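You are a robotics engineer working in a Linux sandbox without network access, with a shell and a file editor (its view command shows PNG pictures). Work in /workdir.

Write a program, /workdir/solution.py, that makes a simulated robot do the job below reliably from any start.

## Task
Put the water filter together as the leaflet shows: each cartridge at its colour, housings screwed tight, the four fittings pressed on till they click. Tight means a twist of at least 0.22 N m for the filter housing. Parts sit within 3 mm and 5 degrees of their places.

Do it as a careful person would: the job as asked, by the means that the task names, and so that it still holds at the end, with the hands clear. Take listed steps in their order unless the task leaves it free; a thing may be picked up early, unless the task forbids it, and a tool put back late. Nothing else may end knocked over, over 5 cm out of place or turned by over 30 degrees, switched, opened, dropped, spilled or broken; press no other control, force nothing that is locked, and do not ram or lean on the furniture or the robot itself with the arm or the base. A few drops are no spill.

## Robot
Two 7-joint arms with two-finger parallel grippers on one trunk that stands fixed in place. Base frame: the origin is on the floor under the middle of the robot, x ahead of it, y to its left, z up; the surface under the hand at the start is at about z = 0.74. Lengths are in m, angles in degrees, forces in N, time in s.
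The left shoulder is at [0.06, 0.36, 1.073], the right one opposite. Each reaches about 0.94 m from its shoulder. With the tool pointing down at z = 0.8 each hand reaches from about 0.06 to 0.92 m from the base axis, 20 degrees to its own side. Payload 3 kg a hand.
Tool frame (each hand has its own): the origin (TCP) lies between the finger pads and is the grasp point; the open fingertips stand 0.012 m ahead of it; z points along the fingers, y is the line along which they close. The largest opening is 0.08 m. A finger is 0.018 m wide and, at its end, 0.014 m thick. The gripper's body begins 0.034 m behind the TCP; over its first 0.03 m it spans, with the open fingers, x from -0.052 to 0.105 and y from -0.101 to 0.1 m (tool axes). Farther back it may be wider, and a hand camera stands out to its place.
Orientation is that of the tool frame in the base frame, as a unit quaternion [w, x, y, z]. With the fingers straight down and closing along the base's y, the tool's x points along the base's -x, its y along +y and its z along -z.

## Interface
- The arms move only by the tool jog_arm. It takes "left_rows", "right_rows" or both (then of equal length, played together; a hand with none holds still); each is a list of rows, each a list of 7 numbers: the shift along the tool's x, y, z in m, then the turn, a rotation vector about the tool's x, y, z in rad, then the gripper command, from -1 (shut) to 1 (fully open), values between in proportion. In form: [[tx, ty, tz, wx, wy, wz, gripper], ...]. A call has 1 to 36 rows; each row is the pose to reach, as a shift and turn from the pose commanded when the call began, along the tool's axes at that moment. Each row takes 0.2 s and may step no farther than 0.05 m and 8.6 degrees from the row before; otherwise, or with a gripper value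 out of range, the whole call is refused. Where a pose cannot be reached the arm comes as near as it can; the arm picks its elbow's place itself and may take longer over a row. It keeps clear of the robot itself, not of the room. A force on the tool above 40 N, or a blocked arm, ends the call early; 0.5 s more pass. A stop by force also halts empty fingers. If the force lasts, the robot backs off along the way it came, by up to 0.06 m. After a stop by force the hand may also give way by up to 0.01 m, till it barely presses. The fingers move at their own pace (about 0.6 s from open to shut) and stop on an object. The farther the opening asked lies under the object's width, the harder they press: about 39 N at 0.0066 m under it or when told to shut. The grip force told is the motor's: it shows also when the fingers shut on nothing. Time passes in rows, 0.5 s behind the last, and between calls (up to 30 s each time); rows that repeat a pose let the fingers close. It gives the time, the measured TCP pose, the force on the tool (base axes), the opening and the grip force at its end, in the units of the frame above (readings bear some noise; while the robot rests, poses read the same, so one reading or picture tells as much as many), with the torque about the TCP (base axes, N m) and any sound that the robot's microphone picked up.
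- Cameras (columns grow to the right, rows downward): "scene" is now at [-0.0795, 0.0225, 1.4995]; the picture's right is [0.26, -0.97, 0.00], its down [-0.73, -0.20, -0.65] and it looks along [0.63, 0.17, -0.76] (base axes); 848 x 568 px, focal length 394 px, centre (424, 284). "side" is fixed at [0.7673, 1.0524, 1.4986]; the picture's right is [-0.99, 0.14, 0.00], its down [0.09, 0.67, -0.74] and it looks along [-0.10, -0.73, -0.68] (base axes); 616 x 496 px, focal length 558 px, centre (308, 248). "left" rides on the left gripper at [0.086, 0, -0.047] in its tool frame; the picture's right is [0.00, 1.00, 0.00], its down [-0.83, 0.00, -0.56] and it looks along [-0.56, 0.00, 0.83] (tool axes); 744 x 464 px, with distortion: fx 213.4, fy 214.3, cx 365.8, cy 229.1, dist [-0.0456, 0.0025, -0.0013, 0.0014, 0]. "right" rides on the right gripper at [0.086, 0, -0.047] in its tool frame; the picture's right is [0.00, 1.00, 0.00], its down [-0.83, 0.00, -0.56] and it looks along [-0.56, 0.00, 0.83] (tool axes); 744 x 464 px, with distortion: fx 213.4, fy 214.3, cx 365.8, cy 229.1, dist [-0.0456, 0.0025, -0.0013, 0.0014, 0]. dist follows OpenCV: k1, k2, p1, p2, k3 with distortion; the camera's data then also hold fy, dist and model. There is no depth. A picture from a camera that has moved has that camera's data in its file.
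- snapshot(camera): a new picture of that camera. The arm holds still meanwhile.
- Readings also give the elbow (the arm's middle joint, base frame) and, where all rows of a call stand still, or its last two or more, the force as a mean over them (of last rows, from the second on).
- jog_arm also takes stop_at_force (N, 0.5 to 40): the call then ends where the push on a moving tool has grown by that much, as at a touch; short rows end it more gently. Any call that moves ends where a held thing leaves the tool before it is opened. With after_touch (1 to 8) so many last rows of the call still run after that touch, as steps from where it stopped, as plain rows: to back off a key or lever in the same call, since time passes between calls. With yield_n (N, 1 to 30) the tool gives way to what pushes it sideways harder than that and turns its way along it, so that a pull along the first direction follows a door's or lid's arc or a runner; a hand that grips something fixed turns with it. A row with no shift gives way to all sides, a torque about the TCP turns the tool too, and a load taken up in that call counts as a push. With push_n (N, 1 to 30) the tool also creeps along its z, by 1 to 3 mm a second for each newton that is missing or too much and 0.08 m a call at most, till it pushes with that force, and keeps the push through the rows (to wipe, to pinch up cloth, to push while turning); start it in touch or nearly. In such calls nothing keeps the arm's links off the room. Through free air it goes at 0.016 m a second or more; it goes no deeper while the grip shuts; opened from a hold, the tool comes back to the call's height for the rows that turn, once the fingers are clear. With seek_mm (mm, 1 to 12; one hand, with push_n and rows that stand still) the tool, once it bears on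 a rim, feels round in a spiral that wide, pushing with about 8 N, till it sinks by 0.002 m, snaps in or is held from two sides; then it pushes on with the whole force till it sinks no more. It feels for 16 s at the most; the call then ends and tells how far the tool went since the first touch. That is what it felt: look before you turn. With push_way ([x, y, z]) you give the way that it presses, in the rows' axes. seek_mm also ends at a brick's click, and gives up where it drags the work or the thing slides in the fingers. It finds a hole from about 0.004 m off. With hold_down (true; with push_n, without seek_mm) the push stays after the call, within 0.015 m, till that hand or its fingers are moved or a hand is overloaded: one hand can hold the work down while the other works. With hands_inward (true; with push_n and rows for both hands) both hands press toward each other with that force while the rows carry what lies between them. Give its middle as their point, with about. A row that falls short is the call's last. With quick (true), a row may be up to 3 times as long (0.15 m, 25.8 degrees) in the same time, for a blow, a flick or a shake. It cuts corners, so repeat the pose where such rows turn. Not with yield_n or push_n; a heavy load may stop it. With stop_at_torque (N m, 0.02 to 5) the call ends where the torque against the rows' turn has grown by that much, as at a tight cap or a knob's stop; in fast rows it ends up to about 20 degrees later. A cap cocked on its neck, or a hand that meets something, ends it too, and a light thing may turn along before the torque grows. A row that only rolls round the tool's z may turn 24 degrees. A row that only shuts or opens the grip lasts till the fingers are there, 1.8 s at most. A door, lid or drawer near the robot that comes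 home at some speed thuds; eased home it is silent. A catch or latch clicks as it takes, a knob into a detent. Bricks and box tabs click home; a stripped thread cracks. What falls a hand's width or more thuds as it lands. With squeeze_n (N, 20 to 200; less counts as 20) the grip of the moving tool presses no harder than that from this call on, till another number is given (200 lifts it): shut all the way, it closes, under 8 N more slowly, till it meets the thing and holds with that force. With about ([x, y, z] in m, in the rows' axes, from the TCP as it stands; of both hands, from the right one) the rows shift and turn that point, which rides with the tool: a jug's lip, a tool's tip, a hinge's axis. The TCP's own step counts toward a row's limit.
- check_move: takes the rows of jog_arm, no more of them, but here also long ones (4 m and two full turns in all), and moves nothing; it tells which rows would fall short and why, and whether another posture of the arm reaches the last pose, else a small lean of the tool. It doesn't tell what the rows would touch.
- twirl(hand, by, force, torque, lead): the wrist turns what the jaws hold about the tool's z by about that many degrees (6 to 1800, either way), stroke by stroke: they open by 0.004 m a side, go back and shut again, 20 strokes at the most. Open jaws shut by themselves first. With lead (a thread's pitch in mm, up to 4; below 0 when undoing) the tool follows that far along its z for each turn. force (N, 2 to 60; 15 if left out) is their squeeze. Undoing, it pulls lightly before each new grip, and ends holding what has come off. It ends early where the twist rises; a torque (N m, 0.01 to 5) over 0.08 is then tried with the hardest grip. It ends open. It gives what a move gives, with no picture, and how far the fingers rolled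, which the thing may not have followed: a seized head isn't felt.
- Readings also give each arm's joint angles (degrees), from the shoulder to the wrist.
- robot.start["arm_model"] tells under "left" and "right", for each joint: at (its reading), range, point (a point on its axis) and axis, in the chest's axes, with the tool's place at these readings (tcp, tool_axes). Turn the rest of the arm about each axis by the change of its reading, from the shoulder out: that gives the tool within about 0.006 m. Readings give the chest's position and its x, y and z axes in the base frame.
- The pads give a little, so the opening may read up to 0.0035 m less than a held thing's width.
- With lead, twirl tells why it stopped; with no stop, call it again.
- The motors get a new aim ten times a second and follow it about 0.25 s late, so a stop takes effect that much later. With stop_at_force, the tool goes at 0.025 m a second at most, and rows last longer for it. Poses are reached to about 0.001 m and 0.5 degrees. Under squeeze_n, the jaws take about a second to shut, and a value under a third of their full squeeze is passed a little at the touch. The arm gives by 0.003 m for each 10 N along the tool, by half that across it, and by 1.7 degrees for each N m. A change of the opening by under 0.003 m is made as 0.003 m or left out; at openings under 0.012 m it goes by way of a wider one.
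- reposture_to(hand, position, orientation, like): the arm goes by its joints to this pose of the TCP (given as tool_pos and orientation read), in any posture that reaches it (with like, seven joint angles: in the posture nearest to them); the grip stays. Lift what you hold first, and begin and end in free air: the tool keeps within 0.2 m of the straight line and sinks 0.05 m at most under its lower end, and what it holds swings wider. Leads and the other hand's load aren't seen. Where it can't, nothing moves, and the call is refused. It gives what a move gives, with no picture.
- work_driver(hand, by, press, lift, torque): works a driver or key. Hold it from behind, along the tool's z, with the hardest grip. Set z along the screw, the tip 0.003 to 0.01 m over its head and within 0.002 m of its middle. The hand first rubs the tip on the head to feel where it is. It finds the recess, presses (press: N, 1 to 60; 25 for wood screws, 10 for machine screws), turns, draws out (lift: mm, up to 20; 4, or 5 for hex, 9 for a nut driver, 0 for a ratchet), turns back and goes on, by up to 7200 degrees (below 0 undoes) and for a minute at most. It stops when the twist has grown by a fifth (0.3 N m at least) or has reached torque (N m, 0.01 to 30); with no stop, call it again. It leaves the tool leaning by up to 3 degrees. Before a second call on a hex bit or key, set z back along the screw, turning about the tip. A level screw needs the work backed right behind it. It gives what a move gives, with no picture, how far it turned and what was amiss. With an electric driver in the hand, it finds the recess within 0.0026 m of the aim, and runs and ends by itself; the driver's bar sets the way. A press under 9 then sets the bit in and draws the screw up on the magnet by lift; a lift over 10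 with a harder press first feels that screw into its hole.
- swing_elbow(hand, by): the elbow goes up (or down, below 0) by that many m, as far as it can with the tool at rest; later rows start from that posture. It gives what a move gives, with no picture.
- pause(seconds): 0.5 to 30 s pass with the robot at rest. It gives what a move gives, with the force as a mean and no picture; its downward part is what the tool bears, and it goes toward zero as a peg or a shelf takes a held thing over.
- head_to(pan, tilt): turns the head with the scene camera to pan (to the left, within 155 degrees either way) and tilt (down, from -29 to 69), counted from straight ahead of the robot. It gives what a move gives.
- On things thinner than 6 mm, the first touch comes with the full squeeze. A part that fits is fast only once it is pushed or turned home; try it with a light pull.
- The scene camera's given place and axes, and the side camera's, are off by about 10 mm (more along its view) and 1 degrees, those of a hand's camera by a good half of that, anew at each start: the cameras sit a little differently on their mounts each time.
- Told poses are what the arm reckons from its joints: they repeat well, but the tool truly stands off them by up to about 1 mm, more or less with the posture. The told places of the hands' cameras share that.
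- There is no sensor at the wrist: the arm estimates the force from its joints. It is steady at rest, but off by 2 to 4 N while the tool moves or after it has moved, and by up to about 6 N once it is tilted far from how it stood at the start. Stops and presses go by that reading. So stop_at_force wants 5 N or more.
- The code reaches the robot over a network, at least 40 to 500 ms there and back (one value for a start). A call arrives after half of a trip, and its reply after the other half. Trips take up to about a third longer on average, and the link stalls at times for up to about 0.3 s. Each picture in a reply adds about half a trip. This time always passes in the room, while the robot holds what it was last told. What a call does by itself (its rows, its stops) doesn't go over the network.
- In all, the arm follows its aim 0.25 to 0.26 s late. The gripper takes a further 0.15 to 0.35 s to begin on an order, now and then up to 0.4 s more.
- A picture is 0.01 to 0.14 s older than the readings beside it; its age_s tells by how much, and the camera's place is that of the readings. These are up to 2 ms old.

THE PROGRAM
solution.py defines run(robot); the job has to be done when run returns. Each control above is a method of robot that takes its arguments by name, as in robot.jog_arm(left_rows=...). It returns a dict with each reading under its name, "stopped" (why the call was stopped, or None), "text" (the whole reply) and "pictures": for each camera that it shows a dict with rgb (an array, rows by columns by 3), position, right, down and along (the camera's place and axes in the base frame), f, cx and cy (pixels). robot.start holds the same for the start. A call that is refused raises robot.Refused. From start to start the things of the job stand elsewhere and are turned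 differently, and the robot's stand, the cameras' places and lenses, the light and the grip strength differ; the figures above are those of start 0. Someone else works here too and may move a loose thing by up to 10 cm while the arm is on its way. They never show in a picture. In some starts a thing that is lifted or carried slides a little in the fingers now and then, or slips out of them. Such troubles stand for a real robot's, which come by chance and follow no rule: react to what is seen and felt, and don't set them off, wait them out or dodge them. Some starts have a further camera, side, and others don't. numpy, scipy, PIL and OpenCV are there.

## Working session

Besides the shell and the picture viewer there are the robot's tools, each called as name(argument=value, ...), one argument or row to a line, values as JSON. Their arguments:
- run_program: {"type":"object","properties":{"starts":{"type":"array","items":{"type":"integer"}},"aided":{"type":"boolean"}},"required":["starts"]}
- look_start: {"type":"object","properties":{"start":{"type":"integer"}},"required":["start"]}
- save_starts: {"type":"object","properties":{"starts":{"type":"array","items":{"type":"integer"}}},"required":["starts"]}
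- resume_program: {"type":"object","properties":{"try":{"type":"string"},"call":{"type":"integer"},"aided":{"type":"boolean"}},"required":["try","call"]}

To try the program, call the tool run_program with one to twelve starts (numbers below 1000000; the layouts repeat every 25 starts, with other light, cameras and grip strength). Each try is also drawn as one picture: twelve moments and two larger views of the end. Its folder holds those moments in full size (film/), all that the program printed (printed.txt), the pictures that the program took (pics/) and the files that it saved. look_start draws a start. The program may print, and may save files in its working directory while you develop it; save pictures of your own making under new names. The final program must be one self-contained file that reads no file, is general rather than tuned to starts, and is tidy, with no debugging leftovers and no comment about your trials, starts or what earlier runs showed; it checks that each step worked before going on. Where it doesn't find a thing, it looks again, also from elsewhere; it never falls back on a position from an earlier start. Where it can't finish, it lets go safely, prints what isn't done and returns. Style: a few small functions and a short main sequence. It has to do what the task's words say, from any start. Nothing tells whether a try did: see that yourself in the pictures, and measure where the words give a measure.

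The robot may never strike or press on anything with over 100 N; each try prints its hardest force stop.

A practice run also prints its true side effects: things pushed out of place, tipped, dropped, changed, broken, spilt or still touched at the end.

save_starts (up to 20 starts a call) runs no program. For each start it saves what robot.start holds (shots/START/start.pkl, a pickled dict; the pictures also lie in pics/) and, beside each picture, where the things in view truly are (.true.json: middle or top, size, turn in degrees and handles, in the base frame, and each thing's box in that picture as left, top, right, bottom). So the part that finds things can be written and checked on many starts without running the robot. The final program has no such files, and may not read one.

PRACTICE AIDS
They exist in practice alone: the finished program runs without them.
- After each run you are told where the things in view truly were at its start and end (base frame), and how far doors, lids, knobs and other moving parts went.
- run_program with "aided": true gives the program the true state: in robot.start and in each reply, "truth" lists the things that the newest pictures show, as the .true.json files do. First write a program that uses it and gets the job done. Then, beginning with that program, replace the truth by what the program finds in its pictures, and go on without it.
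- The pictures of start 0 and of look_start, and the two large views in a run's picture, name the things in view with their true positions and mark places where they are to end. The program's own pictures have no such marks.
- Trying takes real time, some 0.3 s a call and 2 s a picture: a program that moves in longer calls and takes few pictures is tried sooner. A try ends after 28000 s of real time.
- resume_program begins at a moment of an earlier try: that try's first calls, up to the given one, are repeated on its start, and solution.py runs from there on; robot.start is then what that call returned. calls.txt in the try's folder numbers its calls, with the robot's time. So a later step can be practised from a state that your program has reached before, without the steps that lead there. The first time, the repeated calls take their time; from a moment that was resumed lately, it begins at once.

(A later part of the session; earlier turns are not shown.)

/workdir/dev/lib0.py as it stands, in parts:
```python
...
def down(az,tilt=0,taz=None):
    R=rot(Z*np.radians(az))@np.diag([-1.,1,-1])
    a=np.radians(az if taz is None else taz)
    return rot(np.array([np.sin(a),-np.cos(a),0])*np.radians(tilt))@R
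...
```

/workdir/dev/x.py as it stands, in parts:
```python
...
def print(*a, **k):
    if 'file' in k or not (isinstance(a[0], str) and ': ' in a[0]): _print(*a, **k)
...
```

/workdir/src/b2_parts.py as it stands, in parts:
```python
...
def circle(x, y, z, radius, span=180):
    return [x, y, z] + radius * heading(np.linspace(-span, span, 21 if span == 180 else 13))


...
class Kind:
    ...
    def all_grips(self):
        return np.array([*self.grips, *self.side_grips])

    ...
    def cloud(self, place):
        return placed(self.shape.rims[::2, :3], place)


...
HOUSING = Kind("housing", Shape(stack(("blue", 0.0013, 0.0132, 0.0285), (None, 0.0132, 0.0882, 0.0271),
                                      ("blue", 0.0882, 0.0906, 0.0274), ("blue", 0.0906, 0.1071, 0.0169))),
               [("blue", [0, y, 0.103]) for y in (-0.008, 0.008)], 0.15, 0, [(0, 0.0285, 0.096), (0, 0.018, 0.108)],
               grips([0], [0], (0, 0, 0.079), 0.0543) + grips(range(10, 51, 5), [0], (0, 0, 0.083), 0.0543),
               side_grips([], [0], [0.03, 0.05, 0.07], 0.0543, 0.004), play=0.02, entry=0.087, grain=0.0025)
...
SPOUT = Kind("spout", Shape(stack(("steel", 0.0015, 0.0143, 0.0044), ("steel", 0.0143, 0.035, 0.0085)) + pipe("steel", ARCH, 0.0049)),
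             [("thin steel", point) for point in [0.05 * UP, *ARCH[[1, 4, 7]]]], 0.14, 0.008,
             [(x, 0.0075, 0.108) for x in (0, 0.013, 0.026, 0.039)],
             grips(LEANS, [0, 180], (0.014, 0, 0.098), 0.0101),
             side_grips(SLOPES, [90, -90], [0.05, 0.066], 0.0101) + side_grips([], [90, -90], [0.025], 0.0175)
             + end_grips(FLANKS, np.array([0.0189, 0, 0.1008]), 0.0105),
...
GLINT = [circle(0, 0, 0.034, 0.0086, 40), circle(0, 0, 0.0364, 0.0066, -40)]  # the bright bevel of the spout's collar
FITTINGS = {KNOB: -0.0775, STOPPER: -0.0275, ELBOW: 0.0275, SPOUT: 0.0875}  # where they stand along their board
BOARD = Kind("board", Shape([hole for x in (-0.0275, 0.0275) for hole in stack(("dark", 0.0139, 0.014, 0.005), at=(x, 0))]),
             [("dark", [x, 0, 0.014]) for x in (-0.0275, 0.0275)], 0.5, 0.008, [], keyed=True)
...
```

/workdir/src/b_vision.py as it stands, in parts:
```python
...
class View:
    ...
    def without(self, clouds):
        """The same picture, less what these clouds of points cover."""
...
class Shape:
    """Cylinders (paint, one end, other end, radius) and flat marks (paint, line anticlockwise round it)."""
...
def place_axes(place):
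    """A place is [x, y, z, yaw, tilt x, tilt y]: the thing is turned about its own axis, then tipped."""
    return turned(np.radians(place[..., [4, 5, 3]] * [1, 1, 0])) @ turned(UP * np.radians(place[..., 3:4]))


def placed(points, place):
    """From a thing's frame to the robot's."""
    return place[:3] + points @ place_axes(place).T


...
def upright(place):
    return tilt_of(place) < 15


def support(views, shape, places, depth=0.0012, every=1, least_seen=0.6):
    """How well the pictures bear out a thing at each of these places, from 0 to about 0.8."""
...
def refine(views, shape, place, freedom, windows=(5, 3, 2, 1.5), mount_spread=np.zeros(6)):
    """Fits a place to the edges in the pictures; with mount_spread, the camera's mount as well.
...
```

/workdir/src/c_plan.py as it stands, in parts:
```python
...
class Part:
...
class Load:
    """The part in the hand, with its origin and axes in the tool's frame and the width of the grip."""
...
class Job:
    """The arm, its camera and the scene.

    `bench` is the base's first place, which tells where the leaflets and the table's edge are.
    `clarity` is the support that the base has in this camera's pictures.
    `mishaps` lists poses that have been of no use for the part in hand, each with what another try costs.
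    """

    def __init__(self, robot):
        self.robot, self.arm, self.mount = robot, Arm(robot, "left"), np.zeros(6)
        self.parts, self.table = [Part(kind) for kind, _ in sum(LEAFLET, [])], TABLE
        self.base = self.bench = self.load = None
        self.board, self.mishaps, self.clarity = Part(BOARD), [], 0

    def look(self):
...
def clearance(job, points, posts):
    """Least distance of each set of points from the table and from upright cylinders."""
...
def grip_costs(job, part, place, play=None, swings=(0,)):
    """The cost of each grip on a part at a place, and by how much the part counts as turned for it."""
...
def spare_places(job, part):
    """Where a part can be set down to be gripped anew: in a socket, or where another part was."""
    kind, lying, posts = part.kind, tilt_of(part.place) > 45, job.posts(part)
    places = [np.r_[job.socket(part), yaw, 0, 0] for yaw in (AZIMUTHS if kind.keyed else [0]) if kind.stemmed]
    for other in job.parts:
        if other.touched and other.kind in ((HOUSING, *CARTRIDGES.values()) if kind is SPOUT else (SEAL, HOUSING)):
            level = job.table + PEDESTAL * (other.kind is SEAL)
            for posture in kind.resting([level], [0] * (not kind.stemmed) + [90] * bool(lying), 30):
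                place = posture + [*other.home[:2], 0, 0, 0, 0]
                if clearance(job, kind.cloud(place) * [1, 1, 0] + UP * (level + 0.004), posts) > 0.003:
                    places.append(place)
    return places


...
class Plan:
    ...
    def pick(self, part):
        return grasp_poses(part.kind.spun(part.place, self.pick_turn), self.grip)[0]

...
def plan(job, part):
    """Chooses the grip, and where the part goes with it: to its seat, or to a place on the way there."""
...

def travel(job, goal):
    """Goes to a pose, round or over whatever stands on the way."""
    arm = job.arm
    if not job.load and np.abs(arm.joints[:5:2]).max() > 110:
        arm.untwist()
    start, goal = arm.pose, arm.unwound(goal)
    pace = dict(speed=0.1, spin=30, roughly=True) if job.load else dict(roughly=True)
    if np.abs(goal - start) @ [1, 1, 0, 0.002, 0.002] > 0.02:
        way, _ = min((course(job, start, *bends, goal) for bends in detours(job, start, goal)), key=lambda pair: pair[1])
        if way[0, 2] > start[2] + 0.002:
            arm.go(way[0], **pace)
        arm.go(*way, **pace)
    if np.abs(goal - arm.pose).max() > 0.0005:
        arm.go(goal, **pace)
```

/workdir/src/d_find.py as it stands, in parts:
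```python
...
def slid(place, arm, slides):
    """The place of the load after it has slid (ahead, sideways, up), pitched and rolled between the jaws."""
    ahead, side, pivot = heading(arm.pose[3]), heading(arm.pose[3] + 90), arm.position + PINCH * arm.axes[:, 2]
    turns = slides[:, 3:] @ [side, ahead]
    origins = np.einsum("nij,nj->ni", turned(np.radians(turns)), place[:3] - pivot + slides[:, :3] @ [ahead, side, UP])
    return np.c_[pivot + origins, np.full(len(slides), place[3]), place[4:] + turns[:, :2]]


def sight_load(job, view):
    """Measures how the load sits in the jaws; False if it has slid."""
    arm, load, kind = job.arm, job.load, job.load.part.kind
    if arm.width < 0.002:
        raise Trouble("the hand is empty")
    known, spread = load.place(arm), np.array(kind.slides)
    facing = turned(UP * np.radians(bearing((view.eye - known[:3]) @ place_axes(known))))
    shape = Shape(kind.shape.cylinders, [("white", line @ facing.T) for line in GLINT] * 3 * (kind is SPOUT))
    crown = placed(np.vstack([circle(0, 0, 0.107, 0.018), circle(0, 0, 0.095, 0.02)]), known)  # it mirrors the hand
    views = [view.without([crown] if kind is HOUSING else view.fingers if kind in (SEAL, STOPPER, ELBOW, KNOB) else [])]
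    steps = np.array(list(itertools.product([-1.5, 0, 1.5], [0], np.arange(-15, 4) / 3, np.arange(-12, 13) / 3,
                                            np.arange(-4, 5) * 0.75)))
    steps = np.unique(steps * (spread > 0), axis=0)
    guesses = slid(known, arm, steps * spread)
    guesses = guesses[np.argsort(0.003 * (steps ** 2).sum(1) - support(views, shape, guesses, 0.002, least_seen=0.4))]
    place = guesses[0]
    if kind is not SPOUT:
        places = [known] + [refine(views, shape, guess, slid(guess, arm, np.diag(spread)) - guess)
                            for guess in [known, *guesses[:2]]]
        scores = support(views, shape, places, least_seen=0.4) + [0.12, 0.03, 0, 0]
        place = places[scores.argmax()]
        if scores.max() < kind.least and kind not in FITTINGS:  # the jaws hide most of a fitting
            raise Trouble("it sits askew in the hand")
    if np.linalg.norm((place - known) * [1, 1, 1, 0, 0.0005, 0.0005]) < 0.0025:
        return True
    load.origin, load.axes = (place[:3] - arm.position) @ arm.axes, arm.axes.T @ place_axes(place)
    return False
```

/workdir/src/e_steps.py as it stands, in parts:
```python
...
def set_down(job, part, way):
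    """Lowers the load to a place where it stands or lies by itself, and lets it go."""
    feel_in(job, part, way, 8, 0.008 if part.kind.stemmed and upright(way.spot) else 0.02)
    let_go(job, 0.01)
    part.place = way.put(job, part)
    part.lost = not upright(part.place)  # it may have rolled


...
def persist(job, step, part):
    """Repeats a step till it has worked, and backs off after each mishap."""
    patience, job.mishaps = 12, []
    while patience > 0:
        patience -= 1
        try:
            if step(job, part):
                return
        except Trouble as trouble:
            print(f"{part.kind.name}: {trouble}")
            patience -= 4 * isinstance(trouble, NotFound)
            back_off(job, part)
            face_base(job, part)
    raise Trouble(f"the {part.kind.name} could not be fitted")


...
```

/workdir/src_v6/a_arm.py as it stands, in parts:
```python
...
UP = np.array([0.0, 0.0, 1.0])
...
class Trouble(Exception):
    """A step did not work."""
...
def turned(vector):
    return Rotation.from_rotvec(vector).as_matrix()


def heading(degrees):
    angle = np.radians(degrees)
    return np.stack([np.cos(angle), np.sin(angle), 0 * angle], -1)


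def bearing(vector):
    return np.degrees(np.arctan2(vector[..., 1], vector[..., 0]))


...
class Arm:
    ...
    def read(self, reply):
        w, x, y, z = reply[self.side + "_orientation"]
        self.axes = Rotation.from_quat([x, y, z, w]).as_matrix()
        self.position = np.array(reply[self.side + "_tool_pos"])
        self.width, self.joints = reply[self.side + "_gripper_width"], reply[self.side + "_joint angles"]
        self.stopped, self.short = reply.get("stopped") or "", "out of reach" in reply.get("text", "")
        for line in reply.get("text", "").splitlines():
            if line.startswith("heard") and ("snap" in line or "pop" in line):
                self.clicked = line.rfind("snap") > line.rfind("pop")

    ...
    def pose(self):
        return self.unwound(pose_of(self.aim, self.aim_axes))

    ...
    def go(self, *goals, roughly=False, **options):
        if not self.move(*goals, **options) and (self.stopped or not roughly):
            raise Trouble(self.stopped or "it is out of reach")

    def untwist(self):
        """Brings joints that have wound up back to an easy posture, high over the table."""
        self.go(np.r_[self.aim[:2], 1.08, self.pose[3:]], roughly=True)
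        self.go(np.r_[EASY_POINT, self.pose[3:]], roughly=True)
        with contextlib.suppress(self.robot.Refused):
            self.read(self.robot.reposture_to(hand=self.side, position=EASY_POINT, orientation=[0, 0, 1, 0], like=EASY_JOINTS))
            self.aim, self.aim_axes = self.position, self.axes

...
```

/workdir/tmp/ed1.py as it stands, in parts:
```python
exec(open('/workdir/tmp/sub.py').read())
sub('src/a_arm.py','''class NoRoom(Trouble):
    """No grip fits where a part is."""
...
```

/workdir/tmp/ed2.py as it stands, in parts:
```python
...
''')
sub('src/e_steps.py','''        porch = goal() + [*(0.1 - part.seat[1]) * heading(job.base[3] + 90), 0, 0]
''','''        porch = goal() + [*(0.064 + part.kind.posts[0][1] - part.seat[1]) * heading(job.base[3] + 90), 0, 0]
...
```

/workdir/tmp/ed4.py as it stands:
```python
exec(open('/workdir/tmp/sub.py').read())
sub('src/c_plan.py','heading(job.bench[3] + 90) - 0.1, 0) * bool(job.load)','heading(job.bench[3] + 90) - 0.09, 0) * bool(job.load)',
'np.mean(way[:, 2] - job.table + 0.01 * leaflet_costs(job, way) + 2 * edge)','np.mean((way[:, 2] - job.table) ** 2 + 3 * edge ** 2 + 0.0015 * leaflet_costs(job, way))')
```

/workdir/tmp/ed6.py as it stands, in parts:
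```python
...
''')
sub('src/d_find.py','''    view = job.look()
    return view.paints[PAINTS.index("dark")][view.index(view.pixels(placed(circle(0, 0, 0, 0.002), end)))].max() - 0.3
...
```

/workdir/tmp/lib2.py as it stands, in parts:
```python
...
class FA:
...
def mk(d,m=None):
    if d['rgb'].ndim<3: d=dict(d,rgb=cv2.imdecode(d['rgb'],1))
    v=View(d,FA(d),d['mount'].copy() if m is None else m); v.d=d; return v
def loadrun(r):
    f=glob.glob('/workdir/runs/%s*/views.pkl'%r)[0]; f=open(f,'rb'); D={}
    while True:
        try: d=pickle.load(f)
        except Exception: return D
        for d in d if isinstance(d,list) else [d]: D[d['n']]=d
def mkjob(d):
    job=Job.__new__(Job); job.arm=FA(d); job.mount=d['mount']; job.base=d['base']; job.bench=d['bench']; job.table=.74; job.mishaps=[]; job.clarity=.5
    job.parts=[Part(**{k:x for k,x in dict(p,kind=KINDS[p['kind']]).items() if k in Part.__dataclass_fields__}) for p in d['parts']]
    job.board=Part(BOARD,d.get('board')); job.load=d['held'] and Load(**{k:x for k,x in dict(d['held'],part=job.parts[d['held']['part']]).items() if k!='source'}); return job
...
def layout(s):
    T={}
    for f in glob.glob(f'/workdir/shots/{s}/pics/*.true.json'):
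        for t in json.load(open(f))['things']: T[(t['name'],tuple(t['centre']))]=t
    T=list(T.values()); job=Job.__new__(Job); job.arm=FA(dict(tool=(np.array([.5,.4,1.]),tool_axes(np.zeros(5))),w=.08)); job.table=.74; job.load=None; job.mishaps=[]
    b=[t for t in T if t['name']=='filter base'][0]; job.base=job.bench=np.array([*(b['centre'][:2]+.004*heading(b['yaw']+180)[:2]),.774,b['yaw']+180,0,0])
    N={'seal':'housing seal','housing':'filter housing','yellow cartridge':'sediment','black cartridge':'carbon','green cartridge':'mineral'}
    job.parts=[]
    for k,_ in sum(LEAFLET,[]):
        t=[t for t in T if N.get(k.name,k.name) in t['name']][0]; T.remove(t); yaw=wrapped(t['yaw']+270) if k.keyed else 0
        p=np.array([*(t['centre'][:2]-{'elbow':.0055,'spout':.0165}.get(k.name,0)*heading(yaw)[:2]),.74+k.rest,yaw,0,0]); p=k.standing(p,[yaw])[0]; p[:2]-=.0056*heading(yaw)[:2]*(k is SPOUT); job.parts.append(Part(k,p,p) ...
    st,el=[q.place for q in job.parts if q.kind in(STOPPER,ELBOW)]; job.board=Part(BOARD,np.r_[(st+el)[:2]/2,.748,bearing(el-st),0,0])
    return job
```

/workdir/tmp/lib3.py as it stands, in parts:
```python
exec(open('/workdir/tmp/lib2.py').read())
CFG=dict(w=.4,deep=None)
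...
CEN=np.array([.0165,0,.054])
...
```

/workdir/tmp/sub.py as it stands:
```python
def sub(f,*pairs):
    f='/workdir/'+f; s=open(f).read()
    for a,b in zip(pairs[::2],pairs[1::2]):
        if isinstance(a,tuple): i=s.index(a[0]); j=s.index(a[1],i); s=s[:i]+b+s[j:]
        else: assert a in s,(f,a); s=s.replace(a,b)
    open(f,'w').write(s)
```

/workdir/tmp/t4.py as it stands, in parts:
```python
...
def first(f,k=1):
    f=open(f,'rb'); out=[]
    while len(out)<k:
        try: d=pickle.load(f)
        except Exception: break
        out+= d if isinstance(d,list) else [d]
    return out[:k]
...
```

View /workdir/tmp/a.png

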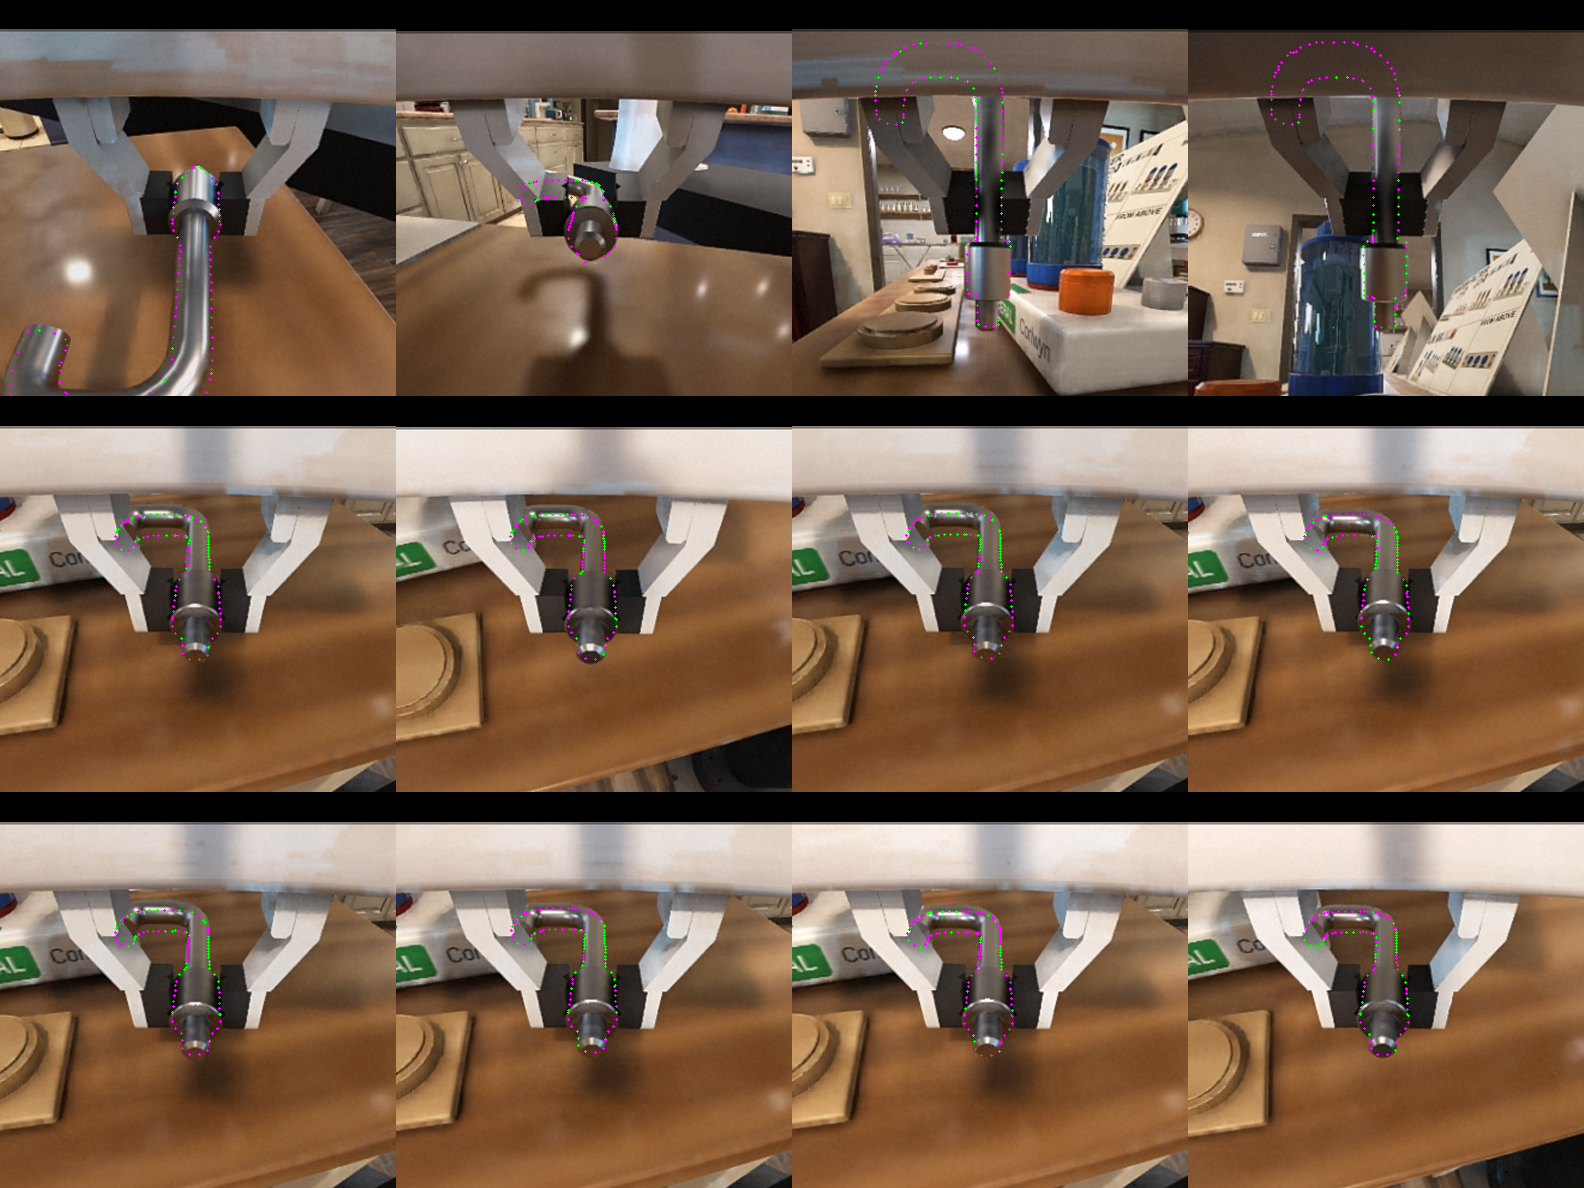

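```bash
cd /workdir; python - <<'E'
import sys; sys.path.insert(0,'tmp')
from sub import sub
sub('src/d_find.py',('''def sight_load(job, view):''','''    if np.linalg.norm((place - known) * [1, 1, 1, 0, 0.0005'''),'''def slid_places(views, shape, arm, known, spread):
    """Where the load may be after a slide of about this spread, the likeliest first."""
    steps = itertools.product([-1.5, 0, 1.5], [0], np.arange(-15, 4) / 3, np.arange(-12, 13) / 3, np.arange(-4, 5) * 0.75)
    steps = np.unique(np.array(list(steps)) * (spread > 0), axis=0)
    places = slid(known, arm, steps * spread)
    return places[np.argsort(0.003 * (steps ** 2).sum(1) - support(views, shape, places, 0.002, least_seen=0.4))]


def held_spout(arm, view, known):
    """The place of a spout that hangs by its top, as the glint on its collar tells it."""
    facing = turned(UP * np.radians(bearing((view.eye - known[:3]) @ place_axes(known))))
    shape = Shape(SPOUT.shape.cylinders, [("white", line @ facing.T) for line in GLINT] * 3)
    return slid_places([view], shape, arm, known, np.array(SPOUT.slides))[0]


def held_part(arm, view, known, kind):
    """The place of a painted part in the jaws; it is taken to be unmoved unless the picture clearly shows otherwise."""
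    crown = placed(np.vstack([circle(0, 0, 0.107, 0.018), circle(0, 0, 0.095, 0.02)]), known)  # it mirrors the hand
    views = [view.without([crown] if kind is HOUSING else view.fingers if kind.rest else [])]
    guesses = [known, *slid_places(views, kind.shape, arm, known, np.array(kind.slides))[:2]]
    places = [known] + [refine(views, kind.shape, guess, slid(guess, arm, np.diag(kind.slides)) - guess) for guess in guesses]
    scores = support(views, kind.shape, places, least_seen=0.4) + [0.12, 0.03, 0, 0]
    if scores.max() < kind.least and kind not in FITTINGS:  # the jaws hide most of a fitting
        raise Trouble("it sits askew in the hand")
    return places[scores.argmax()]


def sight_load(job, view):
    """Measures how the load sits in the jaws; False if it has slid."""
    arm, load, kind = job.arm, job.load, job.load.part.kind
    if arm.width < 0.002:
        raise Trouble("the hand is empty")
    known = place = load.place(arm)
    if kind is not SPOUT:
        place = held_part(arm, view, known, kind)
    elif abs(load.axes[1, 1]) > 0.9:  # held by its side, it shows too little
        place = held_spout(arm, view, known)
''')
sub('src/a_arm.py','''        self.stopped, self.short = reply.get("stopped") or "", "out of reach" in reply.get("text", "")
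        for line in reply.get("text", "").splitlines():''','''        text, self.stopped = reply.get("text", ""), reply.get("stopped") or ""
        self.short, self.cramped = "out of reach" in text, "at its end" in text
        for line in text.splitlines():''')
sub('src/c_plan.py',('''def travel(job, goal):''','''    start, goal = arm.pose'''),'''def steer(job, goal):
    """Goes to a pose, round or over whatever stands on the way."""
    arm = job.arm
''','''        arm.go(goal, **pace)''','''        arm.go(goal, **pace)


def travel(job, goal):
    """Steers to a pose, and unwinds the arm where its joints are near their ends."""
    arm = job.arm
    if not job.load and np.abs(arm.joints[:5:2]).max() > 110:
        arm.untwist()
    steer(job, goal)
    if arm.short and arm.cramped:
        arm.untwist()
        steer(job, goal)''',
'''[0] * (not kind.stemmed) + [90] * bool(lying), 30):''','''[0] * (not kind.stemmed) + [90 + 4 * (kind is SPOUT)] * bool(lying), 30):''',
'''                if clearance(job, kind.cloud(place) * [1, 1, 0] + UP * (level + 0.004), posts) > 0.003:
''','''                free = clearance(job, kind.cloud(place) * [1, 1, 0] + UP * (level + 0.004), posts) > 0.003
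                if free and not any(np.allclose(place, spot) for spot in job.spent):
''','''each with what another try costs.
''','''each with what another try costs,
    and `spent` the places where it has been laid down.
''','''        self.board, self.mishaps, self.clarity = Part(BOARD), [], 0''','''        self.board, self.mishaps, self.spent, self.clarity = Part(BOARD), [], [], 0''')
sub('src/e_steps.py','''    part.lost = not upright(part.place)  # it may have rolled
''','''    if not upright(part.place):
        part.lost = True  # it may have rolled
        job.spent.append(way.spot)
''','''    patience, job.mishaps = 12, []''','''    patience, job.mishaps, job.spent = 16, [], []''')
sub('tmp/lib2.py','job.mishaps=[]; job.clarity','job.mishaps=[]; job.spent=[]; job.clarity','job.load=None; job.mishaps=[]','job.load=None; job.mishaps=[]; job.spent=[]')
E
cat > tmp/t25.py <<'E'
os_=__import__('os'); os_.environ['PATCH']='0'
exec(open('/workdir/tmp/lib3.py').read())
V=pickle.load(open('/workdir/tmp/VS.pkl','rb'))
for i in (0,2,4,6,57,63,73,74,75,78,82,93,100,119,120,121,124,128,129,132,138,140,142,143):
    r,d,h=V[i]; v=mk(d); arm=FA(d); p=Load(None,h['origin'],h['axes'],.01).place(arm); t=time.time(); q=held_spout(arm,v,p); ah=heading(arm.pose[3])
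    T=[t for t in d['truth'] or [] if t['name']=='spout']; e=(placed(CEN,q)-T[0]['centre'])*1000 if T else np.full(3,np.nan)
    print(i,round(abs(h['axes'][1,1]),2),'tip %.1f %.1f %.1f'%(1000*(q-p)[:3]@ah,1000*(q-p)[:3]@heading(arm.pose[3]+90),1000*(q-p)[2]),'err %.0f %.0f'%(e@ah,e[2]),'%.0fs'%(time.time()-t),end=' | ')
print()
D=loadrun('053'); d=D[307]; job=mkjob(d); part=[p for p in job.parts if p.kind is SPOUT][0]; part.lost=False
for pl in ([0.3790,0.2595,0.7519,396,82,49],[0.3785,0.2597,0.7485,390,78,45],[0.3785,0.2597,0.7505,390,81.4,47]):
    part.place=np.array(pl); pick,_=grip_costs(job,part,part.place); n=len(SPOUT.grips); print(pick[n:n+60].round(0)[np.isfinite(pick[n:n+60])][:20], SPOUT.all_grips[n:n+60][np.isfinite(pick[n:n+60])][:20,1])
part.place=np.array([0.3790,0.2595,0.7519,396,82,49]); w=plan(job,part); print(w)
E
time python tmp/t25.py
```

```text
0 1.0 tip 2.2 3.0 -3.7 err 0 -1 1s | 2 1.0 tip 12.9 5.8 -0.8 err 2 -6 1s | 4 1.0 tip -2.0 -0.0 2.8 err -5 3 1s | 6 1.0 tip -4.1 0.0 0.5 err 0 -1 1s | 57 1.0 tip 4.3 1.5 -2.2 err -2 -1 1s | 63 1.0 tip 4.2 1.4 -0.2 err -2 -1 1s | 73 1.0 tip -4.2 -0.0 -0.5 err -1 3 1s | 74 1.0 tip -10.9 0.0 -2.8 err 1 2 1s | 75 1.0 tip -10.8 -0.0 -1.8 err 1 3 1s | 78 1.0 tip 2.2 0.0 -2.0 err 3 -2 1s | 82 1.0 tip 2.0 -0.0 0.6 err 0 -0 1s | 93 1.0 tip 2.0 -1.4 -0.4 err -1 1 1s | 100 1.0 tip 0.0 -1.4 0.0 err -1 1 1s | 119 1.0 tip 2.1 -0.0 -0.7 err nan nan 1s | 120 1.0 tip 2.1 -0.0 2.3 err nan nan 1s | 121 1.0 tip 11.0 -1.5 -3.3 err nan nan 1s | 124 1.0 tip 0.0 0.0 0.0 err nan nan 1s | 128 1.0 tip 2.2 -0.0 -2.0 err nan nan 1s | 129 1.0 tip 0.1 -1.5 -1.8 err nan nan 1s | 132 1.0 tip -17.1 -4.3 0.7 err nan nan 1s | 138 1.0 tip 0.0 -1.4 0.0 err nan nan 1s | 140 1.0 tip 0.1 -1.4 -0.3 err nan nan 1s | 142 1.0 tip 2.1 0.0 -0.6 err nan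 nan 1s | 143 1.0 tip 0.2 -1.4 -1.4 err nan nan 1s | 
[13.  9. 38. 12.  8. 35.] [ 70.  90. 110.  70.  90. 110.]
[ 9.  5. 16.  9.  6.] [70. 90. 50. 70. 90.]
[12.  8. 41. 11.  7. 38.] [ 70.  90. 110.  70.  90. 110.]
Plan(grip=array([-90.    ,  90.    ,  -0.    ,   0.008 ,   0.025 ,   0.0175,   0.    ,   3.    ]), pick_turn=np.int64(0), spot=array([  0.3786,   0.2595,   0.7519, 390.    ,  81.4064,  47.    ]), put_turn=np.float64(0.0))
real	0m37.678s
user	0m36.624s
sys	0m0.833s
```

```bash
cd /workdir; wc -l src/*; cat mk.sh; grep -n "held_spout\|def held_part\|def slid_places" src/*
```

```text
  170 src/a_arm.py
  160 src/b2_parts.py
  266 src/b_vision.py
  365 src/c_plan.py
  328 src/d_find.py
  385 src/e_steps.py
 1674 total
#!/bin/bash
cd /workdir; cat src/a_arm.py src/b_vision.py src/b2_parts.py src/c_plan.py src/d_find.py src/e_steps.py "$@" > solution.py; python -c "import ast;ast.parse(open('solution.py').read())"; wc -l solution.py
src/d_find.py:288:def slid_places(views, shape, arm, known, spread):
src/d_find.py:296:def held_spout(arm, view, known):
src/d_find.py:303:def held_part(arm, view, known, kind):
src/d_find.py:324:        place = held_spout(arm, view, known)
```

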